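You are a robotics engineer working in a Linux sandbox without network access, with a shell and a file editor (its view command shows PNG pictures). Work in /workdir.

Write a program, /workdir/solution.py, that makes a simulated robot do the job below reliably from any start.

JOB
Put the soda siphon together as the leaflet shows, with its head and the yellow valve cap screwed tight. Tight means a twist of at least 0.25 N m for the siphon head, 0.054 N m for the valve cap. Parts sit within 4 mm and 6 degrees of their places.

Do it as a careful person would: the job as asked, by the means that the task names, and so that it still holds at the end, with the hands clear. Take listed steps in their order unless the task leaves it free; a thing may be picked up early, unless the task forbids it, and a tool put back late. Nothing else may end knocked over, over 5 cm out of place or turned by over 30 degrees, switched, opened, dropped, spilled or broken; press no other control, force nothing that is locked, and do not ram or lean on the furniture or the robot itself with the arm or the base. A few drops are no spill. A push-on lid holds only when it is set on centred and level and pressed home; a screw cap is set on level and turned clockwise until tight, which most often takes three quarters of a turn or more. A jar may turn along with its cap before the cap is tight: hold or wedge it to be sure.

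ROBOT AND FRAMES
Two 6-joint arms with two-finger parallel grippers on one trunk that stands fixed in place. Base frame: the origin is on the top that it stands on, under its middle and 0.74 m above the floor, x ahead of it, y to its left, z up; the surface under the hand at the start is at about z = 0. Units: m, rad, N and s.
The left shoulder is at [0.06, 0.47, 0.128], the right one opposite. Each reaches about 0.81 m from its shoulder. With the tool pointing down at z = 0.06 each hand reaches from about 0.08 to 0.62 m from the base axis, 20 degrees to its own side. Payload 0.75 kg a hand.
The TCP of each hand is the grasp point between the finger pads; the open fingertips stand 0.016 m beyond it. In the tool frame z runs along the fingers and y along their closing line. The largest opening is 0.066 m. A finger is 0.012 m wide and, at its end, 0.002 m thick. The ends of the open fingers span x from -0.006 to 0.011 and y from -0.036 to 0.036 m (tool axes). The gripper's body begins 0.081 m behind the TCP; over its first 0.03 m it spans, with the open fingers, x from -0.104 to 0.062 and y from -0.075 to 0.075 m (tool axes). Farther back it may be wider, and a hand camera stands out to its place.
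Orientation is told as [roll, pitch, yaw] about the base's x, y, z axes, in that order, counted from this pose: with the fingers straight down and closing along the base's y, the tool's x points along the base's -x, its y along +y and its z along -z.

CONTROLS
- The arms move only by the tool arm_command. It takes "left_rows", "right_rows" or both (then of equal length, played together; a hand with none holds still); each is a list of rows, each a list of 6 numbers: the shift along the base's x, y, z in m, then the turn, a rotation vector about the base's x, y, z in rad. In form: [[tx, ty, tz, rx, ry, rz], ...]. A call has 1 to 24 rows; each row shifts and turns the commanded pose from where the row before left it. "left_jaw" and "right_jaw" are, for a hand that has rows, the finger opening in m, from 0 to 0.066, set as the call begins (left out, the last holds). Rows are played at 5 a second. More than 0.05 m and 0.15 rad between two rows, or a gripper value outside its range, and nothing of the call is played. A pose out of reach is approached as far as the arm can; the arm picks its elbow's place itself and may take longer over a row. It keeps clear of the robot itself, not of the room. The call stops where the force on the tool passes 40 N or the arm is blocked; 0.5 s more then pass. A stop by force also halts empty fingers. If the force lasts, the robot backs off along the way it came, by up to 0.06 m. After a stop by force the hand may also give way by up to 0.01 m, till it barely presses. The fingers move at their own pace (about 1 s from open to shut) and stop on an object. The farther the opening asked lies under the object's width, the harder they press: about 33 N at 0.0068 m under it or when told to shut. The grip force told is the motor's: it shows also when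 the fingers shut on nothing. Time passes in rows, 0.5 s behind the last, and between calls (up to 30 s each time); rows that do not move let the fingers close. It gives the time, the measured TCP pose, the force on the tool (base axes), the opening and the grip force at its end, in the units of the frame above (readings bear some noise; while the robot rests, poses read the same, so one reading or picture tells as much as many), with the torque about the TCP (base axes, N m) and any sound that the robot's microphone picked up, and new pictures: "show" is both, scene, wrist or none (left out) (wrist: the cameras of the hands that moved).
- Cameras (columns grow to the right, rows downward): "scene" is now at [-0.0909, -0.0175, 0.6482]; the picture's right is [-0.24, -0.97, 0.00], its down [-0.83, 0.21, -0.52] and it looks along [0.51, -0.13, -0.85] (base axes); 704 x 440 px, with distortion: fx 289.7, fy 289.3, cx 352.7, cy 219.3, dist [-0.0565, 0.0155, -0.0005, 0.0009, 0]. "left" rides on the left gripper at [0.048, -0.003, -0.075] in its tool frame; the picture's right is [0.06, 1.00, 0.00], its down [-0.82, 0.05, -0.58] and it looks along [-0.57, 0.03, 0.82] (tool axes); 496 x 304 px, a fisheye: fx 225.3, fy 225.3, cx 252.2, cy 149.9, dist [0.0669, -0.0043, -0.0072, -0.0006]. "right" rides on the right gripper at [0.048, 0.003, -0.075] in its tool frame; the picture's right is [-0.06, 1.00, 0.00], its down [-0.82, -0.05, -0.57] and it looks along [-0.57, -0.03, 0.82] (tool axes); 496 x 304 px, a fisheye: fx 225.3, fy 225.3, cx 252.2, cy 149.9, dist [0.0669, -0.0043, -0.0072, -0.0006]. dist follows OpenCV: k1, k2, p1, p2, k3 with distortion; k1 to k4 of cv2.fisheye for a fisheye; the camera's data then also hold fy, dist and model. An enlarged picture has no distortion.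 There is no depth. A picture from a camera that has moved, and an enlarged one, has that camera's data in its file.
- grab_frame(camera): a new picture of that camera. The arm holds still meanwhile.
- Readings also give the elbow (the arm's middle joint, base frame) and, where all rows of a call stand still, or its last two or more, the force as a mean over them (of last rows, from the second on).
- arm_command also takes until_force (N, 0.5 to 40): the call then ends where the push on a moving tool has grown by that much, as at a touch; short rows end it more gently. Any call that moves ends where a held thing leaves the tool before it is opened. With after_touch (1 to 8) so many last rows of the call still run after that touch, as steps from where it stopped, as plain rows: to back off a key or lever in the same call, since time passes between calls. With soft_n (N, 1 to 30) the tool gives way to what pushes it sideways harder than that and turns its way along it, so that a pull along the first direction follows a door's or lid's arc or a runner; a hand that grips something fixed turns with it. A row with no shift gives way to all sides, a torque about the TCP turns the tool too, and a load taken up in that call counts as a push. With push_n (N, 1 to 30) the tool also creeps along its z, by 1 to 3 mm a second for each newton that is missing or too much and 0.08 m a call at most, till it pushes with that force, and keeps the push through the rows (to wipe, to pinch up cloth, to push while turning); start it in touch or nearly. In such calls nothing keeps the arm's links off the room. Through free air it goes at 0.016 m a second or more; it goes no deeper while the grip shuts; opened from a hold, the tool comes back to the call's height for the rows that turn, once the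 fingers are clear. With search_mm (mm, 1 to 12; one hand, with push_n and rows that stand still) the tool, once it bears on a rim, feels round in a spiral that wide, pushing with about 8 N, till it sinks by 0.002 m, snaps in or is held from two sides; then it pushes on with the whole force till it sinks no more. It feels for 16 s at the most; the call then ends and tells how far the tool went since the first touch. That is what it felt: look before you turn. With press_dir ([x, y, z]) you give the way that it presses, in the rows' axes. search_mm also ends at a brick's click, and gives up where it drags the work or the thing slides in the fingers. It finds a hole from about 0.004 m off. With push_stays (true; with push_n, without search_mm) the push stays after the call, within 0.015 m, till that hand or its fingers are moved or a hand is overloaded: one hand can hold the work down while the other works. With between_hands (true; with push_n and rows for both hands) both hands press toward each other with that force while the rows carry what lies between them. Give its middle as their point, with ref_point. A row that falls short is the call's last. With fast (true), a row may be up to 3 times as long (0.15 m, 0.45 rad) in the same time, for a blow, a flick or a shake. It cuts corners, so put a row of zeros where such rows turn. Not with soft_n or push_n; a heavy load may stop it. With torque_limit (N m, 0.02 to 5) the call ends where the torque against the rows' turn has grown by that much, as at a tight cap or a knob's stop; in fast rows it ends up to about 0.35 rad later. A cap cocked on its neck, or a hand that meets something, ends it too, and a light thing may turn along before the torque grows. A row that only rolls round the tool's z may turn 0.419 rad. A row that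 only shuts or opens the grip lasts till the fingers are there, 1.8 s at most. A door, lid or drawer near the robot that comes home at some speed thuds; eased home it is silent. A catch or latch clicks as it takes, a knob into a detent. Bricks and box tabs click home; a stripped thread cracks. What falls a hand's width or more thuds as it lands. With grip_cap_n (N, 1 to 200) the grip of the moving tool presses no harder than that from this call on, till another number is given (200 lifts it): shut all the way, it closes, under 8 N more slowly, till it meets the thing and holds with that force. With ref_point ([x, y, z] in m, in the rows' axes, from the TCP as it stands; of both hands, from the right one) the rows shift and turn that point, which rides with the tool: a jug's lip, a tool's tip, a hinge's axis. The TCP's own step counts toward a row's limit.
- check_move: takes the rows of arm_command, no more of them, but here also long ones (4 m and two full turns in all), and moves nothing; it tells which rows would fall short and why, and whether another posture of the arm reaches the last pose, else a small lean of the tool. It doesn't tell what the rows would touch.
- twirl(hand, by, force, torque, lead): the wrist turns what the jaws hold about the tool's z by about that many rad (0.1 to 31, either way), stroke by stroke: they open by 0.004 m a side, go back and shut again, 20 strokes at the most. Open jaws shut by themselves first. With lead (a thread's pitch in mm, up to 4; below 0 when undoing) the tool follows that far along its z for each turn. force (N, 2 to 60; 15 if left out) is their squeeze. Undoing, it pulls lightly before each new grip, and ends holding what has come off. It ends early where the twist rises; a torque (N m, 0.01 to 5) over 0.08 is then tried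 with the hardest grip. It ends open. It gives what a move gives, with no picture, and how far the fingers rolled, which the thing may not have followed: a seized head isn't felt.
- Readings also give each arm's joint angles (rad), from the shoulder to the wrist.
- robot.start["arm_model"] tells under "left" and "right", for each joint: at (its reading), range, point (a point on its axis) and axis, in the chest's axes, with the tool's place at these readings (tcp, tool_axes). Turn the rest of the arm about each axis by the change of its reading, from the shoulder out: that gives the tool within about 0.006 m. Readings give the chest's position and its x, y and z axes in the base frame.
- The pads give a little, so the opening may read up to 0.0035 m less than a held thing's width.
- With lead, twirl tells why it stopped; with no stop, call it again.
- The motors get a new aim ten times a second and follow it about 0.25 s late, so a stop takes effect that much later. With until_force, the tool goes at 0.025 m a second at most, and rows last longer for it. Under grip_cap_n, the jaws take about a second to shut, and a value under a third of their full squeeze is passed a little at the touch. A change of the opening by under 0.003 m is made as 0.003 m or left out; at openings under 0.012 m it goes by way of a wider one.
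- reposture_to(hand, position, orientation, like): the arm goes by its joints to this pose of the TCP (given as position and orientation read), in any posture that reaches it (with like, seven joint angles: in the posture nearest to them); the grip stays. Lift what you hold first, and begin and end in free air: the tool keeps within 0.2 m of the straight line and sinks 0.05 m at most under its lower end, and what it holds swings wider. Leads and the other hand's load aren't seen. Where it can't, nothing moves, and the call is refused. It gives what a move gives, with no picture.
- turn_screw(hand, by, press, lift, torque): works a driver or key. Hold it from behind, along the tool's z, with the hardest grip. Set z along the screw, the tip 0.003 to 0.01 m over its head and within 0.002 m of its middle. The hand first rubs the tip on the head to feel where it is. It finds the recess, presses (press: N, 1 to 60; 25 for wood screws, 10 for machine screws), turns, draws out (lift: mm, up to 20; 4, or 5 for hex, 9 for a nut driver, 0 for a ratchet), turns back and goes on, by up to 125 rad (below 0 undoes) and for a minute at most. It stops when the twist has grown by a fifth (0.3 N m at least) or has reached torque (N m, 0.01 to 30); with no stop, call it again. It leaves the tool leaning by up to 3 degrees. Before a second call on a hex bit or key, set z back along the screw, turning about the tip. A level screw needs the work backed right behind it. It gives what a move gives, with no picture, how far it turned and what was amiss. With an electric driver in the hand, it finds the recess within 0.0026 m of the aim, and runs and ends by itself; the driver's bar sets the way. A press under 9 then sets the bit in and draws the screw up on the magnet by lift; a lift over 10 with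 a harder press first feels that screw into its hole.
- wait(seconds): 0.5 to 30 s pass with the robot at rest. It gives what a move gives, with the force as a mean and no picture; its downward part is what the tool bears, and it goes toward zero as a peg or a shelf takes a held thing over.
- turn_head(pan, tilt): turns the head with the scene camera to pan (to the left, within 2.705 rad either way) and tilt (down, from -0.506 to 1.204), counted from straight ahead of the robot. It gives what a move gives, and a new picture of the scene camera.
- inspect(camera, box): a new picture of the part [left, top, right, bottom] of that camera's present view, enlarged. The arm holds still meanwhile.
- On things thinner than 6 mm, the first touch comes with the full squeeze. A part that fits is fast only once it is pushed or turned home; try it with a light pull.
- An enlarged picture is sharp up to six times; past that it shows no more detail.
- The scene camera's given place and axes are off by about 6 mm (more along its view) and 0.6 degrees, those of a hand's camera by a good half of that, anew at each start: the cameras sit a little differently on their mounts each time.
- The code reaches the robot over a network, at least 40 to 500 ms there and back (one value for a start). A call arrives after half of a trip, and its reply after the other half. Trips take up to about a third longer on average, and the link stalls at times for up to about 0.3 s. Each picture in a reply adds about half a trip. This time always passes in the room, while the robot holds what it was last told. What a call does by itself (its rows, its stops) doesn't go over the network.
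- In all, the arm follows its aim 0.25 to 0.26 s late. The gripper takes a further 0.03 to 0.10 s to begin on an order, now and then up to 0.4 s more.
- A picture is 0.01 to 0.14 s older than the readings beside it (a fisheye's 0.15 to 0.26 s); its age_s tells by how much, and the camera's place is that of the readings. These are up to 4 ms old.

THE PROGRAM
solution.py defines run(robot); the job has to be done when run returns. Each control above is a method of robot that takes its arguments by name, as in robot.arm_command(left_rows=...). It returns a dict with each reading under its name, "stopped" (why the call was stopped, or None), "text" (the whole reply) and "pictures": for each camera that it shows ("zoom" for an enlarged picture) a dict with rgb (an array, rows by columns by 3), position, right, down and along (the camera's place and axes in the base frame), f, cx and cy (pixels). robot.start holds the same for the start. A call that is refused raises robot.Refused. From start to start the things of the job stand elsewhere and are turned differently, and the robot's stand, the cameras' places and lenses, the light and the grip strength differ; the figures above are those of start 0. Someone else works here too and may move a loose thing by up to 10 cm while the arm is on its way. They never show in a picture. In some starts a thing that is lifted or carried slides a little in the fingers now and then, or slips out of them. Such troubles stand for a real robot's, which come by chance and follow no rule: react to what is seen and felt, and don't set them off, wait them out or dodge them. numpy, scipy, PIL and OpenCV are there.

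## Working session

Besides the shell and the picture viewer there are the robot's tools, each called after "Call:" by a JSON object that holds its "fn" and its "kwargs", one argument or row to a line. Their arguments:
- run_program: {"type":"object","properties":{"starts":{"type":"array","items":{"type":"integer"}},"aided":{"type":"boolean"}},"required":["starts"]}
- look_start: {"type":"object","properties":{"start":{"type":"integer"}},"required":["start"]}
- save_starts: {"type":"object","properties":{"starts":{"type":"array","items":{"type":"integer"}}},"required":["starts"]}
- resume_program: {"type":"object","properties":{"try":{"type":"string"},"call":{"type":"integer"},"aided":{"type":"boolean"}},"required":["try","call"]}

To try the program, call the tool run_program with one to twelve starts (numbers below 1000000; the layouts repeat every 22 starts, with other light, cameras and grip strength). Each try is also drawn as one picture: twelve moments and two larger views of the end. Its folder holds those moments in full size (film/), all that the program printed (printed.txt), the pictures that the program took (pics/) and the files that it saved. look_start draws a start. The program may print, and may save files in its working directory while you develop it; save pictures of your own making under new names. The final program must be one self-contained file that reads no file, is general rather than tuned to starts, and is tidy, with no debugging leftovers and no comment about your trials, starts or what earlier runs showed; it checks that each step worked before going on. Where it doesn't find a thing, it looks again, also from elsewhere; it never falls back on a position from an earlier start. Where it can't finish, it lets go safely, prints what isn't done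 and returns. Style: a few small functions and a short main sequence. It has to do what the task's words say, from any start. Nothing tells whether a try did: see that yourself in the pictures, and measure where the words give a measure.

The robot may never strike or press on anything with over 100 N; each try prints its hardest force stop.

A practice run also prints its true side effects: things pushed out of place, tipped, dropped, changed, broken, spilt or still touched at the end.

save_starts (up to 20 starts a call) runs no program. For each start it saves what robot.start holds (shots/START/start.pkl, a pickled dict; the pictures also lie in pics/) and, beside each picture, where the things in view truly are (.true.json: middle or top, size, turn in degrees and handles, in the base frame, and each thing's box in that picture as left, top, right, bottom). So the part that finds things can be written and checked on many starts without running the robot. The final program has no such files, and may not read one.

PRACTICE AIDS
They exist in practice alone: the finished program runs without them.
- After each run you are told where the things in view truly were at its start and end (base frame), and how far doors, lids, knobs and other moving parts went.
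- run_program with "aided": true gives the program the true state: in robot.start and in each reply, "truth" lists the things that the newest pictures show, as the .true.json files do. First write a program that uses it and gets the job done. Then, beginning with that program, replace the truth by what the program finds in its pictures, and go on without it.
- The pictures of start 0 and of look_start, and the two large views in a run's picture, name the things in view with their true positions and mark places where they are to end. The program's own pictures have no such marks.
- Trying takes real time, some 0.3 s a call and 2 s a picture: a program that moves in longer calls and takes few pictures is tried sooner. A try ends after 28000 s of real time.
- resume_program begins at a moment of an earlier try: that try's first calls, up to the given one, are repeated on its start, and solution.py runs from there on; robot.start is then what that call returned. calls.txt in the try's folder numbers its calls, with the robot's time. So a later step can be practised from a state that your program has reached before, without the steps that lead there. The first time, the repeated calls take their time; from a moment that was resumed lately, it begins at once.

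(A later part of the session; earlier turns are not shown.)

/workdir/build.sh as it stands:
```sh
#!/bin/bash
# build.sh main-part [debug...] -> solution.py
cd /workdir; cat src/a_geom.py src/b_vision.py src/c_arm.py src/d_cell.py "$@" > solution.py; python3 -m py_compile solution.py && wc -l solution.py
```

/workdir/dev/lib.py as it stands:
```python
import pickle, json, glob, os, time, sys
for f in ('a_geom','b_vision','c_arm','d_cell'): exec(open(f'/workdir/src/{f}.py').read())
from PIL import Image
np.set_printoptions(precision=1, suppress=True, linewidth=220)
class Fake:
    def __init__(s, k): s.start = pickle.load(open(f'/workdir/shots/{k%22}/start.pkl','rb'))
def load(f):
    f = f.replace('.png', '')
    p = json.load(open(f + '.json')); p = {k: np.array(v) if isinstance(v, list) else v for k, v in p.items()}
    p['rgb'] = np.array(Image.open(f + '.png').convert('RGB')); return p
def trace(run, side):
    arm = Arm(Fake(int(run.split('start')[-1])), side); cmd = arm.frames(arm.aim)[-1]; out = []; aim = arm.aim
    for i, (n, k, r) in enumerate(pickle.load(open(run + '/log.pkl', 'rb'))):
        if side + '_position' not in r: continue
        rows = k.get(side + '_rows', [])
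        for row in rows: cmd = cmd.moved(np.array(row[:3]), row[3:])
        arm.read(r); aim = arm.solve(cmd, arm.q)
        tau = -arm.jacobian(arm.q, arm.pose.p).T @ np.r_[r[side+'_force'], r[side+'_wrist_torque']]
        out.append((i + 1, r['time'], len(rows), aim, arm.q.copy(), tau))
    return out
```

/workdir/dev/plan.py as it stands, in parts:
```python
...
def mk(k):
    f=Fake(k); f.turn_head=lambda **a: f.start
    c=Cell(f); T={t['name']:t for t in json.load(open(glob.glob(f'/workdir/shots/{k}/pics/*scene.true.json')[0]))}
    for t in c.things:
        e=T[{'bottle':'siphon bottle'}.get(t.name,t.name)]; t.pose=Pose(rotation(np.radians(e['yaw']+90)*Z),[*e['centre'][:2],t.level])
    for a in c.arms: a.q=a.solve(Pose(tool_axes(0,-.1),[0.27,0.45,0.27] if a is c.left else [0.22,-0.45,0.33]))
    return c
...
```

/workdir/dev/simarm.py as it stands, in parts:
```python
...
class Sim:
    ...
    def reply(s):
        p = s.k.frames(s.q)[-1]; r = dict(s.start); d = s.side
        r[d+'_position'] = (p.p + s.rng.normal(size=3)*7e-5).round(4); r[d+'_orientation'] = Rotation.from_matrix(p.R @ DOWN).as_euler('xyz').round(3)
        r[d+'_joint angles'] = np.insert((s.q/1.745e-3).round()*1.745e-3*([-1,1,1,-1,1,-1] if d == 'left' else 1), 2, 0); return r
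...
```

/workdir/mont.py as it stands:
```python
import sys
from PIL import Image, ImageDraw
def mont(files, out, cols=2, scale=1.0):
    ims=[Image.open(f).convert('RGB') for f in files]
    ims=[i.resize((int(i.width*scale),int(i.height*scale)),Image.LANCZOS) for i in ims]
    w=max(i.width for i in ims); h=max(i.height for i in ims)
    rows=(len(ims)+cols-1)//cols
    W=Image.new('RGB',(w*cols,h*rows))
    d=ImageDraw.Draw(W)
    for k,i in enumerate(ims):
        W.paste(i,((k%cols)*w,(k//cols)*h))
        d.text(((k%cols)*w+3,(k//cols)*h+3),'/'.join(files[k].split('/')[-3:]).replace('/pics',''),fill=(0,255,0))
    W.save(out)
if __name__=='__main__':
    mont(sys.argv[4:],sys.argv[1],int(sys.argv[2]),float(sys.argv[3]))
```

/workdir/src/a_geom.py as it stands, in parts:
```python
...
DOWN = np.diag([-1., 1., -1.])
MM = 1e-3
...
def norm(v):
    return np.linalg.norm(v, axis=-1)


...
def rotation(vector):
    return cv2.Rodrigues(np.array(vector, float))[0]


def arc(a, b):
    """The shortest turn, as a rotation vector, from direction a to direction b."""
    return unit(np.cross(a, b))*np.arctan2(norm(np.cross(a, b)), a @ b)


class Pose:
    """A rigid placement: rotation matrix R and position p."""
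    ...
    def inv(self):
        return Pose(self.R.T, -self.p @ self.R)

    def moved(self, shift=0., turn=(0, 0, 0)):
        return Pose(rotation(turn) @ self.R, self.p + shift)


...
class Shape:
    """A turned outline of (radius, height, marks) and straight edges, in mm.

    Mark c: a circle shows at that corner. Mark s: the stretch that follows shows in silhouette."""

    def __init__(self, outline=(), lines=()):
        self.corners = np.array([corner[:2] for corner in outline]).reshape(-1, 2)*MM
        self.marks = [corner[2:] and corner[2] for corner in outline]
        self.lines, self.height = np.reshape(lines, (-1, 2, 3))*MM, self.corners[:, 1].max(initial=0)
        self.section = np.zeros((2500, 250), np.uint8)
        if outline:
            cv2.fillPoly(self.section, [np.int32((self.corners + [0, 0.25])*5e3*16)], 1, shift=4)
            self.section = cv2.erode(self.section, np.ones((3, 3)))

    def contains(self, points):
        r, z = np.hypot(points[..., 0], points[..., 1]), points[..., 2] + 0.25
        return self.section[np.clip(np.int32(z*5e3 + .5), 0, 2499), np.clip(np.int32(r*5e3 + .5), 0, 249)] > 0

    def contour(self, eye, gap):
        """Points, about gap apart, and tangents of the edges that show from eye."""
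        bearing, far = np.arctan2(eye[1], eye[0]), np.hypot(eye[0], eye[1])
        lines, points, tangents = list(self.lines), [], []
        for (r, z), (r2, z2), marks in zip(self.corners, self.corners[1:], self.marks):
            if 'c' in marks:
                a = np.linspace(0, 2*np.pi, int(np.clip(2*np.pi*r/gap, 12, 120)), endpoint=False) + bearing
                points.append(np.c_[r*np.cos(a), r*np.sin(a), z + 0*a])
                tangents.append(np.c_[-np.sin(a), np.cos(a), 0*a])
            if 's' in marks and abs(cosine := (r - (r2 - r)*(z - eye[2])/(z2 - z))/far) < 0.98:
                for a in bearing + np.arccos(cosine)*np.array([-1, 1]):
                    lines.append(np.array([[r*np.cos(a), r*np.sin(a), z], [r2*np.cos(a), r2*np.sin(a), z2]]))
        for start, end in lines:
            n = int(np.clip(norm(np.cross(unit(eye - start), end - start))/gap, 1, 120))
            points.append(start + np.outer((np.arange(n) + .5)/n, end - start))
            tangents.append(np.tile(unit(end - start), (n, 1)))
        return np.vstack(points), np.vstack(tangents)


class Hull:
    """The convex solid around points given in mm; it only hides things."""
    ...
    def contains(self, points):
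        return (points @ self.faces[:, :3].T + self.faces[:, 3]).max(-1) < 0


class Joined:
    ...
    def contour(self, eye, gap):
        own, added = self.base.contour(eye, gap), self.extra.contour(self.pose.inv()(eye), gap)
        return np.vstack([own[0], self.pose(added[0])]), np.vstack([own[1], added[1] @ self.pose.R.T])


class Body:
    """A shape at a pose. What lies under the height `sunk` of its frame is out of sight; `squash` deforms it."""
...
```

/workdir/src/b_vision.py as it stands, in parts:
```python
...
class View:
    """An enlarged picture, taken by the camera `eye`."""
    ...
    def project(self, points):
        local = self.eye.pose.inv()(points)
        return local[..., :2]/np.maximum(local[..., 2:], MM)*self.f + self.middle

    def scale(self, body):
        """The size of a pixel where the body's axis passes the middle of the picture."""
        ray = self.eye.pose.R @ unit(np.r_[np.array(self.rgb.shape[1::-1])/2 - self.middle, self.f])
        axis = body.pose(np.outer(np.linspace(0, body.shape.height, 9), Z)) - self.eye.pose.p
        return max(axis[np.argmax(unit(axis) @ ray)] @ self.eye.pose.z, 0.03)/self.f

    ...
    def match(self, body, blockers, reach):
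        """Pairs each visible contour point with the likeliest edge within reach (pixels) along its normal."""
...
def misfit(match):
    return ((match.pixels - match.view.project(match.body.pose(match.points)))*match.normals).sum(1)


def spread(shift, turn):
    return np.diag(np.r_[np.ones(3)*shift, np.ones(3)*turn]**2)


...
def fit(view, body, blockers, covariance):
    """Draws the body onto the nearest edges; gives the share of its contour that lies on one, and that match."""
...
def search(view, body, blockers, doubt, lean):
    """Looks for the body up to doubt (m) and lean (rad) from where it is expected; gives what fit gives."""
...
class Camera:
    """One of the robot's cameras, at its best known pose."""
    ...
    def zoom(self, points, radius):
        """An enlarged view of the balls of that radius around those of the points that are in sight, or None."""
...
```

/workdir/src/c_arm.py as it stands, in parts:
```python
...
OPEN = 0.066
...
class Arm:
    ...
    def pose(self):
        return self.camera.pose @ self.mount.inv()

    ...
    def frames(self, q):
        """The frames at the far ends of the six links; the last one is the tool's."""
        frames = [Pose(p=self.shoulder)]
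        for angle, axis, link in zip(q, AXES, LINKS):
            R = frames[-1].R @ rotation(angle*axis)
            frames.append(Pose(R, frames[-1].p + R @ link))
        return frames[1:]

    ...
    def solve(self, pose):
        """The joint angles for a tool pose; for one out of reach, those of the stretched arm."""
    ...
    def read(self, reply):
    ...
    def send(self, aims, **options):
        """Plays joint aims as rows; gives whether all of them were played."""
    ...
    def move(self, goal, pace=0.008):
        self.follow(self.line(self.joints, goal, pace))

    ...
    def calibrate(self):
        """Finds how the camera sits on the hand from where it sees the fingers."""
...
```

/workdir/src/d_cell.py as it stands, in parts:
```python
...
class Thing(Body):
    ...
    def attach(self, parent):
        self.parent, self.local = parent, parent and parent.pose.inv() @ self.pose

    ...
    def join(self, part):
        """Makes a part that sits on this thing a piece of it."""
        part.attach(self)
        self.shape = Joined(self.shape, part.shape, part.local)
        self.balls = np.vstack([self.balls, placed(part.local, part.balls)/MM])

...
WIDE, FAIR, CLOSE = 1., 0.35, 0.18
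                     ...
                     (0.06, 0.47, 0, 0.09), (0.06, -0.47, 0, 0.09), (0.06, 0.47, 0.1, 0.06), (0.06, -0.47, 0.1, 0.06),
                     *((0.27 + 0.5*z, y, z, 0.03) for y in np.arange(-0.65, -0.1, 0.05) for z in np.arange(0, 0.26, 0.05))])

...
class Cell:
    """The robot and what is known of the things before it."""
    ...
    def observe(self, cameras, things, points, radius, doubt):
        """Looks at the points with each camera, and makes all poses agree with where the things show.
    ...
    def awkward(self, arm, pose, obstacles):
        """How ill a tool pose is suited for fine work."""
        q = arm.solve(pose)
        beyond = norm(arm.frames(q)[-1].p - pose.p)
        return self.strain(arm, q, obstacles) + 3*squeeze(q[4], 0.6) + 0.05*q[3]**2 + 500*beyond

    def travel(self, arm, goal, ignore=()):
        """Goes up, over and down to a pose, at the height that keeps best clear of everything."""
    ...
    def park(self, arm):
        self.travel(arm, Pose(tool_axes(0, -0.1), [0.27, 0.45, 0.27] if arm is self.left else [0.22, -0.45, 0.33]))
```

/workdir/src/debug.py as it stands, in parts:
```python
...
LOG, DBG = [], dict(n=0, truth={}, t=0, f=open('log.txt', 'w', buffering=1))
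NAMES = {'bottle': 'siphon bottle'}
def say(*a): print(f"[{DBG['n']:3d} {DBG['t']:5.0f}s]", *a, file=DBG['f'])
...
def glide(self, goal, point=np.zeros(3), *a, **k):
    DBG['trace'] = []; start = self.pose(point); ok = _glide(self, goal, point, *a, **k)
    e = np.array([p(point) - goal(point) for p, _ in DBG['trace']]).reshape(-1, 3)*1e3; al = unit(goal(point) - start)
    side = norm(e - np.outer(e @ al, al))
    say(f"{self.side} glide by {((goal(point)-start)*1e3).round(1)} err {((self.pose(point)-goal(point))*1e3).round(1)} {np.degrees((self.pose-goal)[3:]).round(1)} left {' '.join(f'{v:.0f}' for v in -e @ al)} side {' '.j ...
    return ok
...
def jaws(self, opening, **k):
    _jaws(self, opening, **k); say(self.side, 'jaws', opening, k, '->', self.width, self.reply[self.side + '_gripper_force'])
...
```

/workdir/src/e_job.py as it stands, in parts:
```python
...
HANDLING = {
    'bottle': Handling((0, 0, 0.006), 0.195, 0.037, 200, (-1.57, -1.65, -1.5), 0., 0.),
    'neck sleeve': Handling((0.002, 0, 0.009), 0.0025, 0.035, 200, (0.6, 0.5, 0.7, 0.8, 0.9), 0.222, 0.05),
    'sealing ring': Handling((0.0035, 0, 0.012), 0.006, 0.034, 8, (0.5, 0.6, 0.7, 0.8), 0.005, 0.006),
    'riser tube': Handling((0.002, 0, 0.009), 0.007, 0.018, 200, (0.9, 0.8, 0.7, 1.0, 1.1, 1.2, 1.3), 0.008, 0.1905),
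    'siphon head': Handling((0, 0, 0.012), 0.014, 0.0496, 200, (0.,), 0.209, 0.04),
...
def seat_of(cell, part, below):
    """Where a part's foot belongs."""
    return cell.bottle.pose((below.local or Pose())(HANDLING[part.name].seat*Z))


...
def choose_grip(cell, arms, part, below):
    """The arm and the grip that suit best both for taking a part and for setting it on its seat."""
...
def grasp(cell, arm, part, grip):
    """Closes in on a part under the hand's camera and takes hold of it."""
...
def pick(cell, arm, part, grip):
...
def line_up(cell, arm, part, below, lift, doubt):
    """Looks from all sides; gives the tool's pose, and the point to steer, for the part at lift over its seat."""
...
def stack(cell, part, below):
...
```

```bash
cd /workdir; sed -i "s/\*scene.true.json')\[0\]))}/*scene.true.json')[0]))['things']}/" dev/plan.py; time python3 dev/plan.py $(seq 0 21)
```

```text
0 r tube r tilt 0.8 c 0.0 q[ 1.59 -0.2   0.58  0.28] place 0.5 top[ 1.19 -0.04  1.34  0.05] end[ 2.04 -0.07  0.63  0.1 ]
0 bottle l tilt 1.6 c 0.1 q[ 1.11 -1.55  1.62 -1.23]
1 r tube r tilt 0.9 c 0.0 q[ 1.28  0.89  1.14 -1.4 ] place 0.5 top[ 1.24 -0.3   1.22  0.34] end[ 2.04 -0.54  0.57  0.7 ]
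1 bottle l tilt 1.6 c 0.1 q[ 1.14 -1.52  1.7  -1.22]
2 r tube r tilt 0.9 c 0.0 q[ 1.36 -0.42  0.56  0.54] place 0.5 top[ 1.22  0.29  1.22 -0.33] end[ 2.03  0.53  0.57 -0.68]
2 bottle l tilt 1.6 c 0.1 q[ 1.18 -1.49  1.76 -1.19]
3 r tube r tilt 0.9 c 0.0 q[ 1.45 -0.54  0.57  0.7 ] place 0.5 top[ 1.23  0.32  1.23 -0.36] end[ 2.04  0.57  0.58 -0.74]
3 bottle l tilt 1.6 c 0.1 q[ 1.11 -1.5   1.77 -1.22]
4 r tube r tilt 0.9 c 0.0 q[ 1.4   0.38  0.54 -0.49] place 0.5 top[ 1.2   0.24  1.21 -0.27] end[ 2.01  0.46  0.54 -0.58]
4 bottle l tilt 1.6 c 0.1 q[ 1.28 -1.48  1.76 -1.15]
5 r tube r tilt 0.9 c 0.0 q[ 1.52  0.72  0.66 -0.96] place 0.5 top[ 1.33  0.25  1.21 -0.28] end[ 2.13  0.45  0.55 -0.58]
5 bottle l tilt 1.6 c 0.1 q[ 1.12 -1.58  1.55 -1.23]
6 r tube r tilt 0.9 c 0.0 q[ 1.3   0.47  0.61 -0.61] place 0.5 top[ 1.21 -0.32  1.23  0.36] end[ 2.02 -0.57  0.58  0.74]
6 bottle l tilt 1.6 c 0.1 q[ 1.14 -1.5   1.75 -1.22]
7 r tube l tilt 0.9 c 0.0 q[ 2.29  0.84  0.63 -1.13] place 0.5 top[ 0.93  0.27  1.26 -0.3 ] end[ 1.81  0.5   0.56 -0.64]
7 bottle l tilt 1.6 c 0.1 q[ 1.3  -1.46  1.82 -1.13]
8 r tube r tilt 0.9 c 0.0 q[ 1.18  0.91  1.39 -1.56] place 0.5 top[ 1.31 -0.27  1.21  0.3 ] end[ 2.11 -0.49  0.56  0.63]
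8 bottle l tilt 1.6 c 0.1 q[ 1.31 -1.56  1.6  -1.14]
9 r tube r tilt 0.9 c 0.0 q[ 1.56  0.93  1.04 -1.45] place 0.5 top[ 1.4   0.16  1.2  -0.18] end[ 2.2   0.29  0.53 -0.37]
9 bottle l tilt 1.6 c 0.1 q[ 1.06 -1.58  1.55 -1.26]
10 r tube r tilt 0.9 c 0.0 q[ 1.24  0.91  1.46 -1.64] place 0.5 top[ 1.39 -0.21  1.21  0.23] end[ 2.19 -0.38  0.55  0.49]
10 bottle l tilt 1.6 c 0.1 q[ 1.07 -1.55  1.62 -1.25]
11 r tube r tilt 0.9 c 0.0 q[ 1.56  0.76  0.67 -1.02] place 0.5 top[ 1.25 -0.27  1.21  0.3 ] end[ 2.06 -0.49  0.55  0.64]
11 bottle l tilt 1.6 c 0.1 q[ 1.29 -1.57  1.57 -1.15]
12 r tube r tilt 0.9 c 0.0 q[ 1.36 -0.39  0.56  0.5 ] place 0.5 top[ 1.22  0.28  1.22 -0.31] end[ 2.03  0.51  0.56 -0.65]
12 bottle l tilt 1.6 c 0.1 q[ 1.16 -1.49  1.79 -1.2 ]
13 r tube r tilt 0.9 c 0.0 q[ 1.41  0.5   0.57 -0.65] place 0.5 top[ 0.97 -0.27  1.25  0.3 ] end[ 1.83 -0.5   0.56  0.65]
13 bottle l tilt 1.6 c 0.1 q[ 1.18 -1.43  1.92 -1.18]
14 r tube r tilt 0.9 c 0.0 q[ 1.38  0.58  0.62 -0.76] place 0.5 top[ 1.34 -0.28  1.22  0.31] end[ 2.14 -0.5   0.57  0.65]
14 bottle l tilt 1.6 c 0.1 q[ 1.25 -1.56  1.6  -1.17]
15 r tube r tilt 0.9 c 0.0 q[ 1.21  0.9   1.27 -1.47] place 0.5 top[ 1.24  0.28  1.22 -0.32] end[ 2.05  0.52  0.56 -0.67]
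15 bottle l tilt 1.6 c 0.1 q[ 1.29 -1.52  1.67 -1.15]
16 r tube r tilt 0.8 c 0.0 q[ 1.49  0.24  0.62 -0.33] place 0.5 top[ 1.14 -0.    1.34  0.  ] end[ 2.   -0.    0.62  0.01]
16 bottle l tilt 1.6 c 0.1 q[ 1.31 -1.53  1.66 -1.14]
17 r tube r tilt 0.8 c 0.0 q[ 1.6   0.05  0.56 -0.07] place 0.5 top[ 1.19 -0.07  1.34  0.08] end[ 2.04 -0.12  0.64  0.16]
17 bottle l tilt 1.6 c 0.1 q[ 1.19 -1.56  1.59 -1.2 ]
18 r tube r tilt 0.9 c 0.0 q[ 1.36  0.49  0.59 -0.63] place 0.5 top[ 1.24 -0.34  1.24  0.38] end[ 2.04 -0.59  0.6   0.77]
18 bottle l tilt 1.6 c 0.1 q[ 1.27 -1.54  1.64 -1.16]
19 r tube r tilt 0.9 c 0.0 q[ 1.41 -0.58  0.61  0.76] place 0.5 top[ 1.26  0.33  1.24 -0.38] end[ 2.07  0.58  0.6  -0.76]
19 bottle l tilt 1.6 c 0.1 q[ 1.2  -1.53  1.67 -1.19]
20 r tube r tilt 0.9 c 0.0 q[ 1.22 -0.32  0.59  0.41] place 0.5 top[ 1.41  0.2   1.21 -0.22] end[ 2.21  0.36  0.55 -0.46]
20 bottle l tilt 1.6 c 0.1 q[ 1.   -1.58  1.54 -1.29]
21 r tube l tilt 0.9 c 0.0 q[ 2.37 -0.73  0.58  0.96] place 0.5 top[ 1.06  0.24  1.23 -0.27] end[ 1.9   0.45  0.54 -0.58]
21 bottle l tilt 1.6 c 0.1 q[ 1.29 -1.4   1.93 -1.12]
real	0m38.638s
user	0m38.735s
sys	0m0.084s
```

```bash
cd /workdir; sed -i 's/for y in np.arange(-0.65, -0.1, 0.05)/for y in np.arange(-0.65, -0.09, 0.05)/; s/0.05\*q\[3\]\*\*2/0.02*q[3]**2/' src/d_cell.py
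cat > src/t1.py <<'E'
def run(robot):
    cell = Cell(robot)
    for arm in cell.arms:
        arm.move(Pose(DOWN, arm.pose.p - 0.03*X + 0.03*np.sign(arm.shoulder[1])*Y), 0.02)
        cell.park(arm)
        arm.calibrate()
    robot.grab_frame(camera='scene')
    for t in cell.things:
        e = DBG['truth'][NAMES.get(t.name, t.name)]
        t.pose = Pose(rotation(np.radians(e['yaw'] + 90)*Z), [*e['centre'][:2], t.level])
    bottle, sleeve, ring, tube, head, cap = cell.things
    cell.observe([cell.scene], [bottle], bottle.pose([[0,0,.03],[0,0,.2]]), 0.04, WIDE)
    for part, below in ((sleeve, bottle), (ring, sleeve), (tube, ring))[:NSTACK]:
        say('=====', part.name)
        cell.observe([cell.scene], [part], part.pose([0*Z]), 0.04, 0.5)
        stack(cell, part, below)
    L, R = cell.arms
    say('===== hold')
    cell.park(R)
    grasp(cell, L, bottle, choose_grip(cell, [L], bottle, None)[1])
    def screwtest(part, below, tight, step):
        how = HANDLING[part.name]
        cell.observe([cell.scene], [part], part.pose([0.02*Z]), 0.05, 0.5)
        pick(cell, R, part, choose_grip(cell, [R], part, below)[1])
        grip = part.local.inv()
        q = R.solve(Pose(p=seat_of(cell, part, below) + (how.entry + 0.015)*Z) @ grip); q[5] = -2.7
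        cell.travel(R, R.frames(q)[-1])
        R.move(line_up(cell, R, part, below, how.entry + 0.01, 0.6)[0])
        R.glide(*line_up(cell, R, part, below, how.entry + 0.006, FAIR))
        if how.entry > 0.02: R.glide(*line_up(cell, R, part, below, 0.018, CLOSE))
        R.glide(*line_up(cell, R, part, below, -0.003, CLOSE), step=2*MM, give=6*MM)
        line_up(cell, R, part, below, 0, CLOSE)
        n = 0; base = None
        while R.q[5] < 2.8:
            lag = R.aim[5] - R.q[5]
            R.send([R.aim + [0, 0, 0, 0, 0, step if lag < 0.012 else 0.015]], show='none'); n += 1
            T = {t['name']: t for t in robot.grab_frame(camera='left')['truth']}.get(part.name) if n % 5 == 0 else None
            say(f"q6 {R.q[5]:.3f} lag {R.aim[5]-R.q[5]:.3f} T {R.reply['right_wrist_torque']} F {R.reply['right_force']} p {(R.pose.p*1e3).round(1)} LT {R.reply['left_wrist_torque'][2]}", T and (T['centre'], T['yaw'], T['tilt']) or '')
            if R.aim[5] - R.q[5] > tight: break
        line_up(cell, R, part, below, 0, FAIR)
        R.jaws(OPEN); R.load = None; part.attach(bottle)
        R.move(R.pose.moved(0.04*Z))
        cell.observe([L.camera, R.camera], [bottle, part], part.pose([0*Z]), 0.04, FAIR)
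        bottle.join(part); cell.things.remove(part)
        cell.park(R)
    say('===== head')
    screwtest(head, bottle, 0.045, 0.1)
    say('===== cap')
    screwtest(cap, head, 0.015, 0.1)

NSTACK = 0

E
./build.sh src/e_job.py src/t1.py src/debug.py
```

```text
931 solution.py
```

Call:
{"fn": "run_program", "kwargs": {
  "starts": [3],
  "aided": true
}}

```text
start 3: the program ran to its end; ended at 146 s after 73 calls; force stops 0; side effects: siphon bottle is still touched; picture: runs/013_start3/film.png
truly, at the start (base frame, m): siphon bottle middle [0.163, -0.055, 0.111], turned -79.0 degrees; neck sleeve middle [0.212, 0.254, 0.034], turned -98.0 degrees; sealing ring middle [0.202, 0.185, 0.035], turned -98.0 degrees; riser tube middle [0.192, 0.116, 0.108], turned -98.0 degrees; siphon head middle [0.164, -0.209, 0.036], turned -104.0 degrees; valve cap middle [0.19, -0.327, 0.009], turned -119.0 degrees; leaflet middle [0.378, -0.386, 0.133], turned -99.0 degrees; drying block middle [0.202, 0.185, 0.017], turned -98.0 degrees
truly, at the end (base frame, m): siphon bottle middle [0.163, -0.055, 0.111], turned -79.0 degrees; neck sleeve middle [0.212, 0.254, 0.034], turned -98.0 degrees; sealing ring middle [0.202, 0.185, 0.035], turned -98.0 degrees; riser tube middle [0.192, 0.116, 0.108], turned -98.0 degrees; siphon head middle [0.164, -0.209, 0.036], turned -104.0 degrees; valve cap middle [0.19, -0.327, 0.009], turned -119.0 degrees; leaflet middle [0.378, -0.386, 0.133], turned -99.0 degrees; drying block middle [0.202, 0.185, 0.017], turned -98.0 degrees
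ec(robot))
         ~~~~^^^^^^^^^^^^
  File "solution.py", line 837, in run
    screwtest(head, bottle, 0.045, 0.1)
    ~~~~~~~~~^^^^^^^^^^^^^^^^^^^^^^^^^^
  File "solution.py", line 814, in screwtest
    pick(cell, R, part, choose_grip(cell, [R], part, below)[1])
    ~~~~^^^^^^^^^^^^^^^^^^^^^^^^^^^^^^^^^^^^^^^^^^^^^^^^^^^^^^^
  File "solution.py", line 739, in pick
    grasp(cell, arm, part, grip)
    ~~~~~^^^^^^^^^^^^^^^^^^^^^^^
  File "solution.py", line 731, in grasp
    raise Setback(f'the {part.name} is not where it was seen')
<run_path>.Setback: the siphon head is not where it was seen
```

```bash
cd /workdir; R=runs/013_start3; cut -c1-300 $R/log.txt | sed -n 9,30p; ls $R/o*; python3 mont.py v/m.png 3 0.8 $(ls $R/o*left_bottle* $R/o*head*) $(ls $R/film/* | tail -2)
```

```text
[ 21    52s]   see s.bottle 0.93/324 d9.7  | bottle rel [  0.    0.1 111. ] tilt [-0.  0.] true [  0.   0. 111.] 0 y-79.0
[ 21    52s] ===== hold
[ 22    56s] right move by [0. 1. 0.] to [ 220. -450.  330.] err [-0.7  0.7 -0.1] [ 0.   0.2 -0.1] q [ 0.11 -0.52  1.71  0.01  2.05  0.12] w 0.066
[ 23    57s] left jaws 0.063 {} -> 0.063 0.0
[ 28    80s] left move by [ -50. -472.  -59.] to [220. -22. 207.] err [-1.   0.6  3.4] [ 0.6 -0.8  0.1] q [-0.87  0.66  1.3  -1.49  1.71 -1.18] w 0.063
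[ 30    81s]   see l.bottle 0.91/322 d21.1  | bottle rel [ -0.1  -0.  111. ] tilt [ 0.  -0.1] true [  0.   0. 111.] 0 y-79.0 off[ 1.1 -0.2 -0.2 -3.   0.8 -1.1]
[ 31    86s] left move by [-41. -24. -23.] to [189. -43. 200.] err [-0.8  1.5  2.7] [-0.  -0.2  0.1] q [-0.96  0.7   1.26 -1.46  1.69 -1.15] w 0.063
[ 33    87s]   see l.bottle 0.95/448 d0.4  | bottle rel [ -0.  -0. 111.] tilt [ 0. -0.] true [  0.   0. 111.] 0 y-79.0 off[ 1.1 -0.1 -0.1 -3.   0.9 -1.1]
[ 42    96s] left glide by [-21.5 -13.1  -8.1] err [-0.1 -0.1 -0.3] [ 0.  -0.1  0.3] left 25 21 16 12 8 4 2 0 -0 side 3.9 1.8 0.4 0.7 0.8 1.3 1.9 0.6 0.2 F [-1.0, 1.8, -0.6] w 0.063
[ 44    98s]   see l.bottle 0.93/466 d0.2  | bottle rel [  0.   0. 111.] tilt [-0.  0.] true [  0.   0. 111.] 0 y-79.0 off[ 1.1 -0.1 -0.1 -3.   0.9 -1.1]
[ 48   103s] left glide by [0.2 0.3 0.3] err [ 0.3  0.2 -1. ] [ 0.  -0.1 -0.3] left 3 1 0 0 side 1.7 0.6 1.0 1.0 F [-0.9, 2.8, -0.8] w 0.063
[ 49   105s] left jaws 0.0 {'grip_cap_n': 200} -> 0.0372 20.3
[ 49   105s] ===== head
[ 51   106s]   see s.head 0.79/423 d3.5  | head rel [   4.4 -152.8   35.5] tilt [-0. -0.] true [   1. -154.   36.] 0 y-104.0
[ 52   109s] right jaws 0.066 {} -> 0.066 0.0
[ 56   128s] right move by [ -54.  239. -233.] to [ 166. -210.   98.] err [ 0.3 -1.6  2. ] [0.1 0.3 0.2] q [ 1.18 -0.16  2.19  0.01  1.11 -1.39] w 0.066
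[ 58   129s]   see r.head 0.50/427 d19.0  | head rel [   9.2 -153.5   35.5] tilt [-0.   0.1] true [   1. -154.   36.] 0 y-104.0 off[ 1.  -0.6  0.5  1.9 -2.7  0.1]
[ 59   134s] right move by [ 12.  -9. -45.] to [ 171. -211.   56.] err [ 0.5 -1.4 -1.1] [-0.2  0.   0. ] q [ 1.15 -0.06  2.26 -0.03  0.99 -1.39] w 0.066
[ 61   135s]   see r.head 0.63/433 d1.9  | head rel [   4.8 -151.5   35.5] tilt [-0.1 -0.2] true [   1. -154.   36.] 0 y-104.0 off[ 0.9 -0.7  0.5  3.1 -2.7  0. ]
[ 71   145s] right glide by [ -2.6   1.8 -29.1] err [ 0.   0.3 -0.4] [ 0.2  0.2 -0.1] left 26 23 19 14 11 7 4 1 -0 -0 side 0.6 1.5 0.9 0.3 0.3 0.9 0.7 0.8 0.4 0.3 F [-1.1, -0.2, -1.6] w 0.066
[ 73   146s]   see r.head 0.45/383 d0.5  | head rel [   4.8 -151.5   35.5] tilt [-0.1 -0.2] true [   1. -154.   36.] 0 y-104.0 off[ 0.9 -0.7  0.5  3.1 -2.7  0. ]
[ 73   146s] Traceback (most recent call last):
runs/013_start3/o008_left_fingers.jpg
runs/013_start3/o010_left_fingers.jpg
runs/013_start3/o016_right_fingers.jpg
runs/013_start3/o018_right_fingers.jpg
runs/013_start3/o021_scene_bottle.jpg
runs/013_start3/o030_left_bottle.jpg
runs/013_start3/o033_left_bottle.jpg
runs/013_start3/o044_left_bottle.jpg
runs/013_start3/o051_scene_head.jpg
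runs/013_start3/o058_right_head.jpg
runs/013_start3/o061_right_head.jpg
runs/013_start3/o073_right_head.jpg
```

View /workdir/v/m.png

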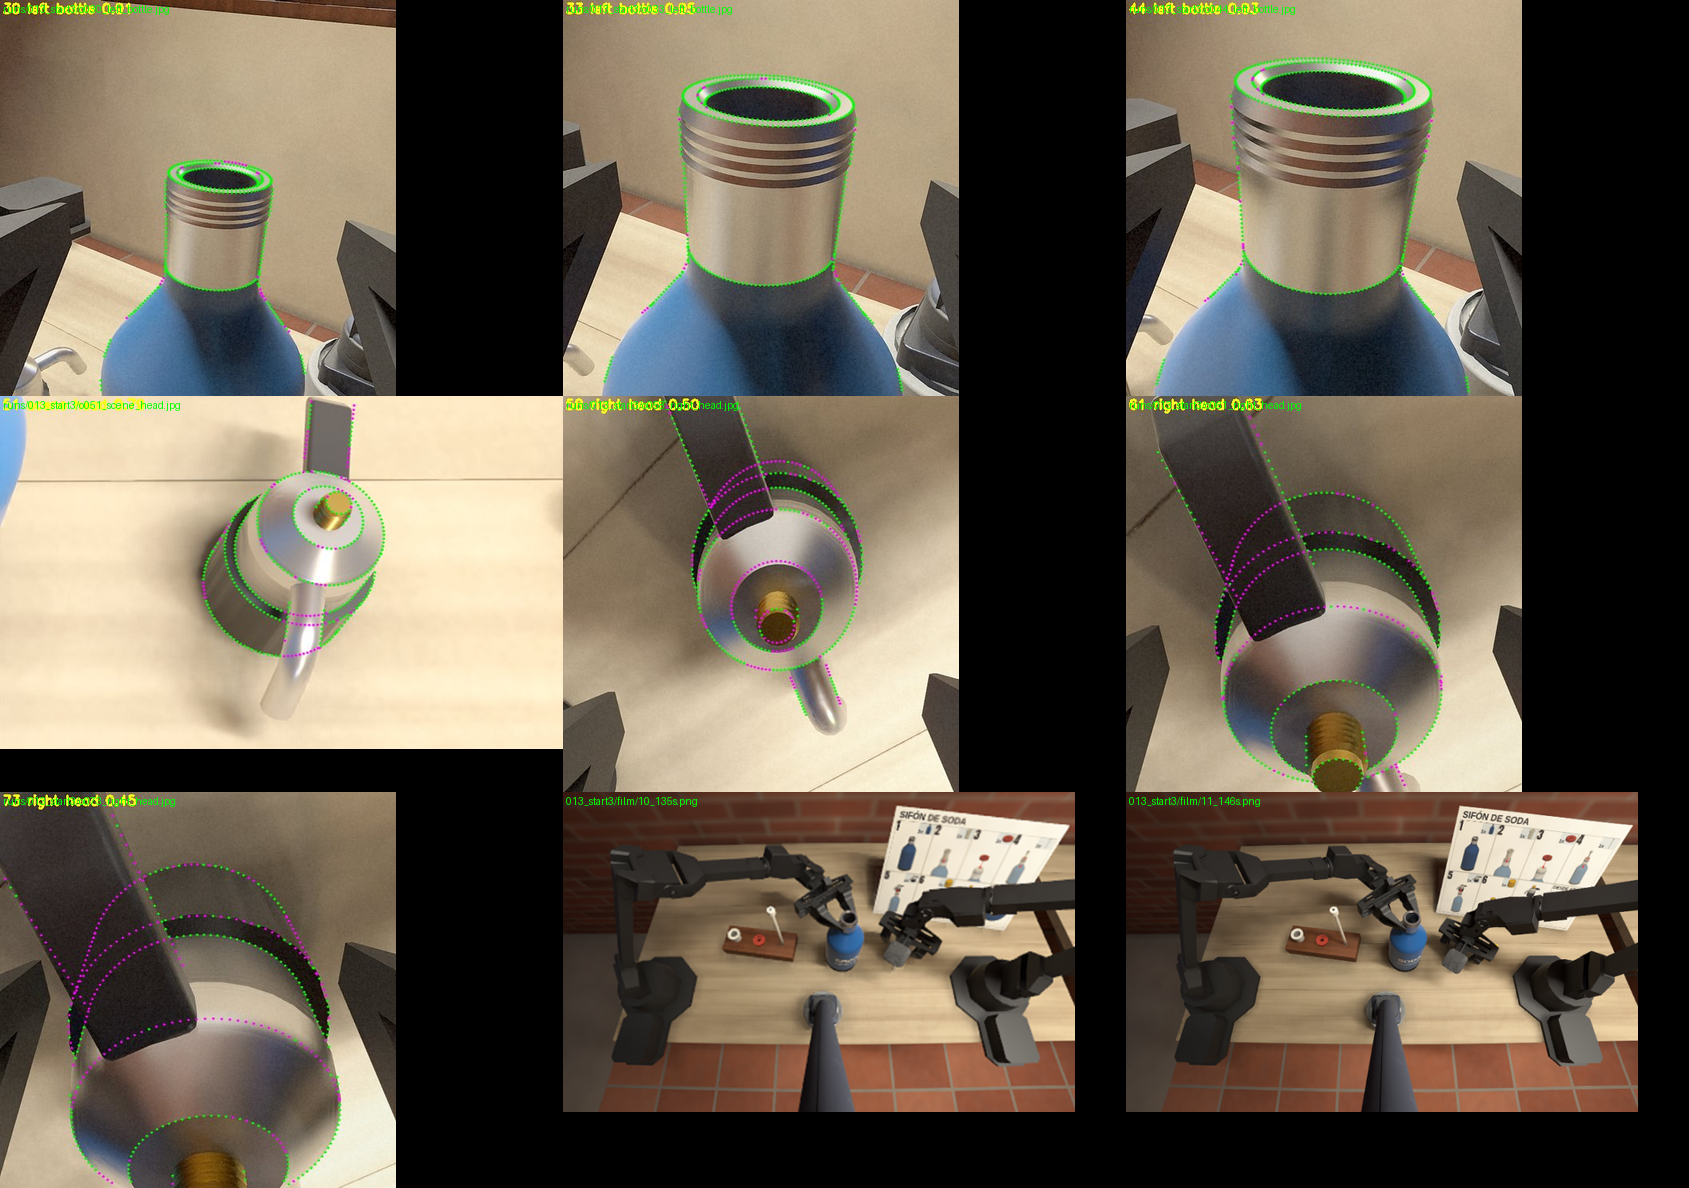

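```bash
cd /workdir; R=runs/013_start3; ls $R/pics/*zoom.png | tail -5; python3 - <<'E'
import glob,cv2,numpy as np
fs=sorted(glob.glob('/workdir/runs/013_start3/pics/*zoom.png'))[-4:-1]
ims=[cv2.imread(f) for f in fs]; ims[0]=ims[0][0:441,200:640] if ims[0].shape[1]>640 else ims[0]
ims=[cv2.resize((255*(i/255.)**0.7).astype(np.uint8),(620,620),interpolation=cv2.INTER_CUBIC) for i in ims]
cv2.imwrite('/workdir/v/m.png',np.hstack(ims))
E
```

```text
runs/013_start3/pics/059_zoom.png
runs/013_start3/pics/067_zoom.png
runs/013_start3/pics/077_zoom.png
runs/013_start3/pics/081_zoom.png
runs/013_start3/pics/094_zoom.png
```

View /workdir/v/m.png

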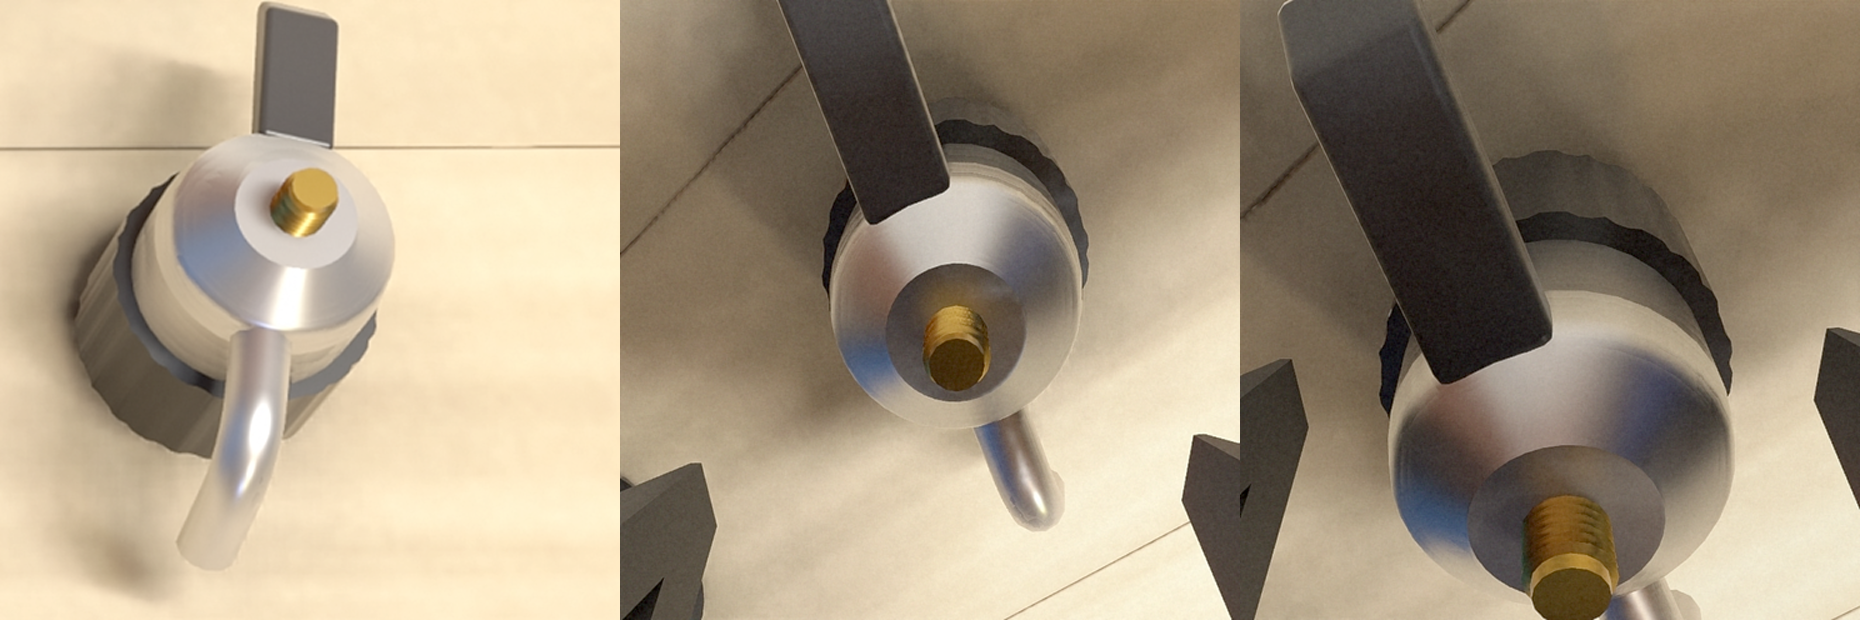

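```bash
cd /workdir; python3 - <<'E'
def sub(f, a, b):
    s=open(f).read(); assert s.count(a)==1, (f,a,s.count(a)); open(f,'w').write(s.replace(a,b))
f='src/a_geom.py'
sub(f,'''    """A turned outline of (radius, height, marks) and straight edges, in mm.

    Mark c: a circle shows at that corner. Mark s: the stretch that follows shows in silhouette."""

    def __init__(self, outline=(), lines=()):
''','''    """A turned outline of (radius, height, marks), with straight edges and solids that stand out from it, in mm.

    Mark c: a circle shows at that corner. Mark o: it shows only where the surface turns away from the eye.
    Mark s: the stretch that follows shows in silhouette."""

    def __init__(self, outline=(), lines=(), solids=()):
        self.solids = [Hull(points) for points in solids]
''')
sub(f,'''        return self.section[np.clip(np.int32(z*5e3 + .5), 0, 2499), np.clip(np.int32(r*5e3 + .5), 0, 249)] > 0
''','''        turned = self.section[np.clip(np.int32(z*5e3 + .5), 0, 2499), np.clip(np.int32(r*5e3 + .5), 0, 249)] > 0
        return np.any([turned, *(solid.contains(points) for solid in self.solids)], axis=0)
''')
sub(f,'''        for (r, z), (r2, z2), marks in zip(self.corners, self.corners[1:], self.marks):
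            if 'c' in marks:
                a = np.linspace(0, 2*np.pi, int(np.clip(2*np.pi*r/gap, 12, 120)), endpoint=False) + bearing
''','''        for (r0, z0), (r, z), (r2, z2), marks in zip(self.corners, self.corners[1:], self.corners[2:], self.marks[1:]):
            if 'c' in marks or 'o' in marks:
                a = np.linspace(0, 2*np.pi, int(np.clip(2*np.pi*r/gap, 12, 120)), endpoint=False) + bearing
                out, up = far*np.cos(a - bearing) - r, eye[2] - z
                a = a[((z - z0)*out - (r - r0)*up > 0) != ((z2 - z)*out - (r2 - r)*up > 0)] if 'o' in marks else a
''')
E
grep -o "'siphon head[^}]*" runs/013_start3/log.txt | head -1; python3 - <<'E'
import json,glob
for t in json.load(open(glob.glob('/workdir/shots/3/pics/*scene.true.json')[0]))['things']: print(t['name'],t['size'])
E
cat > dev/headfit.py <<'E'
exec(open('/workdir/dev/lib.py').read())
from scipy.optimize import least_squares
R='runs/013_start3/pics/'
P=dict(rc=24.6,zc=29,rb=21.5,zb=46,rd=20.2,zd=52,rt=11,zt=60,rv=4.9,zv=69.5,rw=3.9,ly=6.8,lz=50,lz2=50,sy=4.8,sz=42,sz2=42)
def mk(rc,zc,rb,zb,rd,zd,rt,zt,rv,zv,rw,ly,lz,lz2,sy,sz,sz2):
    return Shape([(19.5, 0), (rc, 0, 'cs'), (rc, zc, 'c'), (rb, zc, 'cs'), (rb, zb, 'c'), (rd, zd, 'o'),
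                  (rt, zt, 'c'), (rv, zt, 's'), (rv, zv), (rw, 71, 'c'), (0, 71), (0, 42), (19.5, 42)],
        lines=[[(x, s*y, z), (x2, s*y, z2)] for s in (1, -1) for x, x2, y, z, z2 in ((24, 46, ly, lz, lz2), (-24, -36, sy, sz, sz2))],
        solids=[list(product((20,57),(-ly+.5,ly-.5),(lz-3,lz-.5))), list(product((-20,-40),(-sy+.7,sy-.7),(sz-3,sz+3)))])
views=[];bodies=[]
for n,name in (('067','scene'),('077','r'),('081','r'),('094','r')):
    pic=load(R+n+'_zoom'); cam=Camera(None,name,pic); v=View(pic,cam); best=(0,)
    for yaw in (-20,-14,-8):
        b=Body(mk(**P),Pose(rotation(np.radians(yaw)*Z),[.164,-.209,0]))
        h,m=search(v,b,[],0.03,0.1)
        if h>best[0]: best=h,m.body
    print(n,best[0]); views.append(v); bodies.append(best[1])
keys=[k for k in P if k not in('rc',)]
P0=dict(P)
for it,reach in enumerate((6,5,4,3,3,2,2,2)):
    sh=mk(**P); ms=[]
    for v,b in zip(views,bodies): b.shape=sh; ms.append(v.match(b,[],reach))
    # numeric: move matched points with params via nearest-index correspondences
    def pts(sh,v,b,ref):
        p,_=sh.contour(b.pose.inv()(v.eye.pose.p),5*v.scale(b)/3); return p
    def res(x):
        Q=dict(P,**dict(zip(keys,x[:len(keys)]))); s2=mk(**Q); out=[]
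        for i,(v,b,m) in enumerate(zip(views,bodies,ms)):
            d=x[len(keys)+6*i:][:6]*[1e-3,1e-3,1e-3,1e-2,1e-2,1e-2]; pose=b.pose.moved(d[:3],d[3:])
            p,t=s2.contour(b.pose.inv()(v.eye.pose.p),5*v.scale(b)/3)
            j=np.argmin(norm(m.points[:,None]-p),axis=1); q=p[j]+t[j]*((m.points-p[j])*t[j]).sum(1)[:,None]
            out.append(((m.pixels-v.project(pose(q)))*m.normals).sum(1)*np.sqrt(m.weights))
        return np.concatenate(out+[0.7*(x[:len(keys)]-[P0[k] for k in keys])])
    x0=np.r_[[P[k] for k in keys],np.zeros(24)]+1.
    r=least_squares(lambda x:res(x-1),x0,loss='cauchy',f_scale=0.35*reach,diff_step=3e-3,max_nfev=6); x=r.x-1
    P.update(zip(keys,x))
    for i,b in enumerate(bodies): d=x[len(keys)+6*i:][:6]*[1e-3,1e-3,1e-3,1e-2,1e-2,1e-2]; b.pose=b.pose.moved(d[:3],d[3:])
print({k:round(float(v),1) for k,v in P.items()})
ims=[]
for v,b in zip(views,bodies):
    b.shape=mk(**P); h,m=fit(v,b,[],spread(.003,.02)); print(h, b.pose.p*1e3, np.degrees(arc(Z,b.pose.z)))
    im=(255*(v.rgb/255.)**0.7).astype(np.uint8)[...,::-1].copy(); m=v.match(b,[],2)
    for p,e,c in zip(v.project(b.pose(m.points)),misfit(m),m.weights): cv2.circle(im,tuple(int(a) for a in np.round(p*16)),16,(0,255,0) if abs(e)<1.2 and c>.2 else (255,0,255),-1,cv2.LINE_AA,4)
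    ims.append(cv2.resize(im[:,200:640] if im.shape[1]>640 else im,(480,480)))
cv2.imwrite('v/m.png',np.hstack(ims))
E
time python3 dev/headfit.py
```

```text
siphon bottle [0.093, 0.093, 0.222]
neck sleeve [0.035, 0.035, 0.055]
sealing ring [0.035, 0.035, 0.014]
riser tube [0.018, 0.018, 0.204]
siphon head [0.05, 0.115, 0.071]
valve cap [0.02, 0.02, 0.018]
leaflet [0.42, 0.193, 0.265]
drying block [0.21, 0.08, 0.034]
067 0.7125
077 0.5129682997118156
081 0.44686648501362397
094 0.3717105263157895
{'rc': 24.6, 'zc': 29.9, 'rb': 21.3, 'zb': 45.7, 'rd': 20.0, 'zd': 52.6, 'rt': 10.9, 'zt': 60.8, 'rv': 4.8, 'zv': 69.5, 'rw': 4.5, 'ly': 6.9, 'lz': 55.0, 'lz2': 52.6, 'sy': 4.9, 'sz': 41.9, 'sz2': 41.8}
0.8085642317380353 [ 168.3 -217.2   11.3] [-1.  -0.8  0. ]
0.6337209302325582 [ 166.9 -222.3   -5.2] [-0.5  4.7  0. ]
0.7603305785123967 [ 171.8 -223.8   -1.8] [-3.6 -1.3  0. ]
0.589041095890411 [ 169.1 -220.7   -1.6] [-1.9  1.2  0. ]
real	1m33.172s
user	1m21.896s
sys	0m15.136s
```

View /workdir/v/m.png

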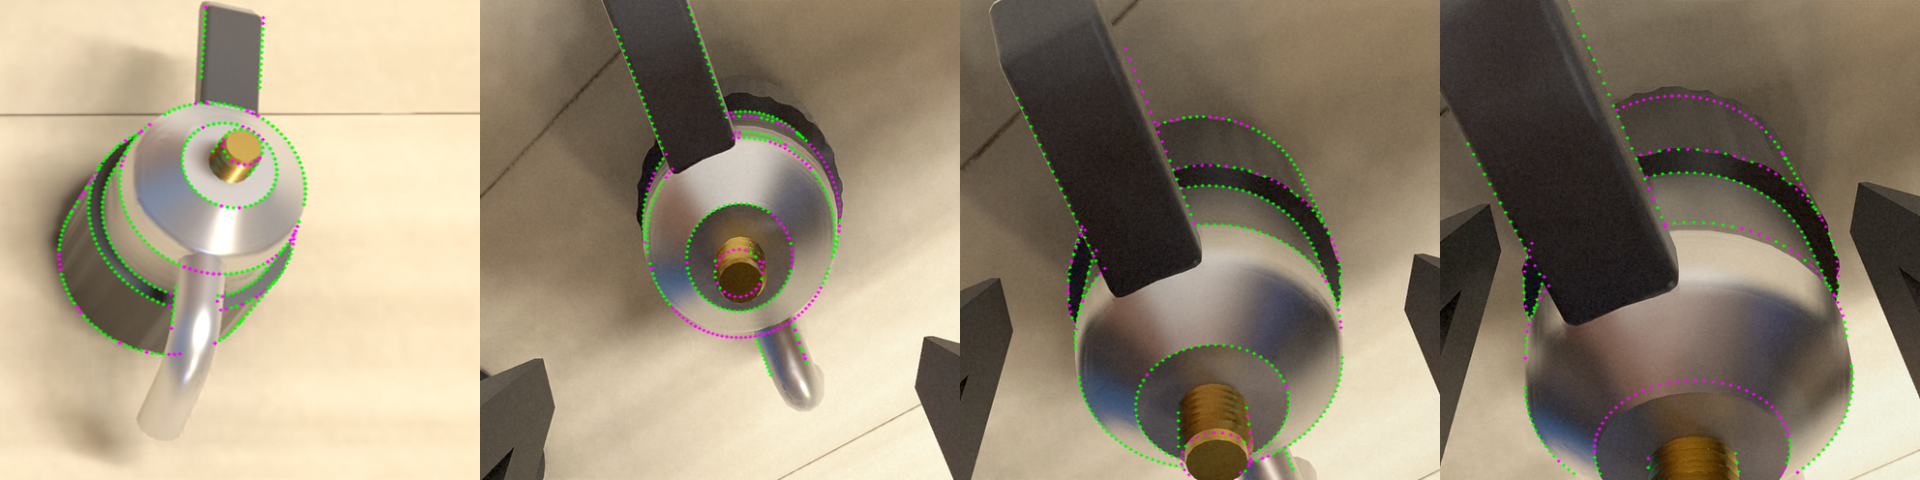

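```bash
cd /workdir; python3 - <<'E'
s=open('dev/headfit.py').read()
s=s.replace("P=dict(rc=24.6,zc=29,rb=21.5,zb=46,rd=20.2,zd=52,rt=11,zt=60,rv=4.9,zv=69.5,rw=3.9,ly=6.8,lz=50,lz2=50,sy=4.8,sz=42,sz2=42)",
"P=dict(rc=24.6,zc=29.6,rb=21.3,zb=45.7,rd=20.1,zd=52.4,rt=10.9,zt=60.6,rv=4.8,zv=69.8,rw=3.9,ly=6.9,lz=55,lz2=52.6,sy=4.9,sz=42,sz2=42)")
s=s.replace("keys=[k","""for i in (1,3):
    h,m=search(views[i],Body(mk(**P),bodies[2].pose),[],0.004,0.02); bodies[i]=m.body; print(h)
keys=[k""")
s=s.replace("(6,5,4,3,3,2,2,2)","(8,6,4,3,2,2)").replace("(lz-3,lz-.5)","(lz2-3,lz2-.5)")
open('dev/headfit.py','w').write(s)
E
time python3 dev/headfit.py
```

```text
067 0.7994987468671679
077 0.5601173020527859
081 0.4945652173913043
094 0.5408163265306123
0.7299465240641712
0.552901023890785
{'rc': 24.6, 'zc': 29.3, 'rb': 21.3, 'zb': 45.2, 'rd': 19.9, 'zd': 52.0, 'rt': 10.8, 'zt': 60.0, 'rv': 4.9, 'zv': 69.8, 'rw': 3.9, 'ly': 6.8, 'lz': 53.5, 'lz2': 50.8, 'sy': 5.3, 'sz': 43.7, 'sz2': 43.0}
0.8376288659793815 [ 167.3 -216.2   14.1] [-0.9 -0.8  0. ]
0.8311688311688312 [ 174.7 -226.2   -0.3] [-3.6 -1.7  0. ]
0.7962466487935657 [ 172.  -223.8   -0.7] [-3.5 -1.4  0. ]
0.6990291262135923 [ 170.8 -221.7   -0.7] [-3.4 -1.2  0. ]
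real	1m0.611s
user	0m55.377s
sys	0m8.124s
```

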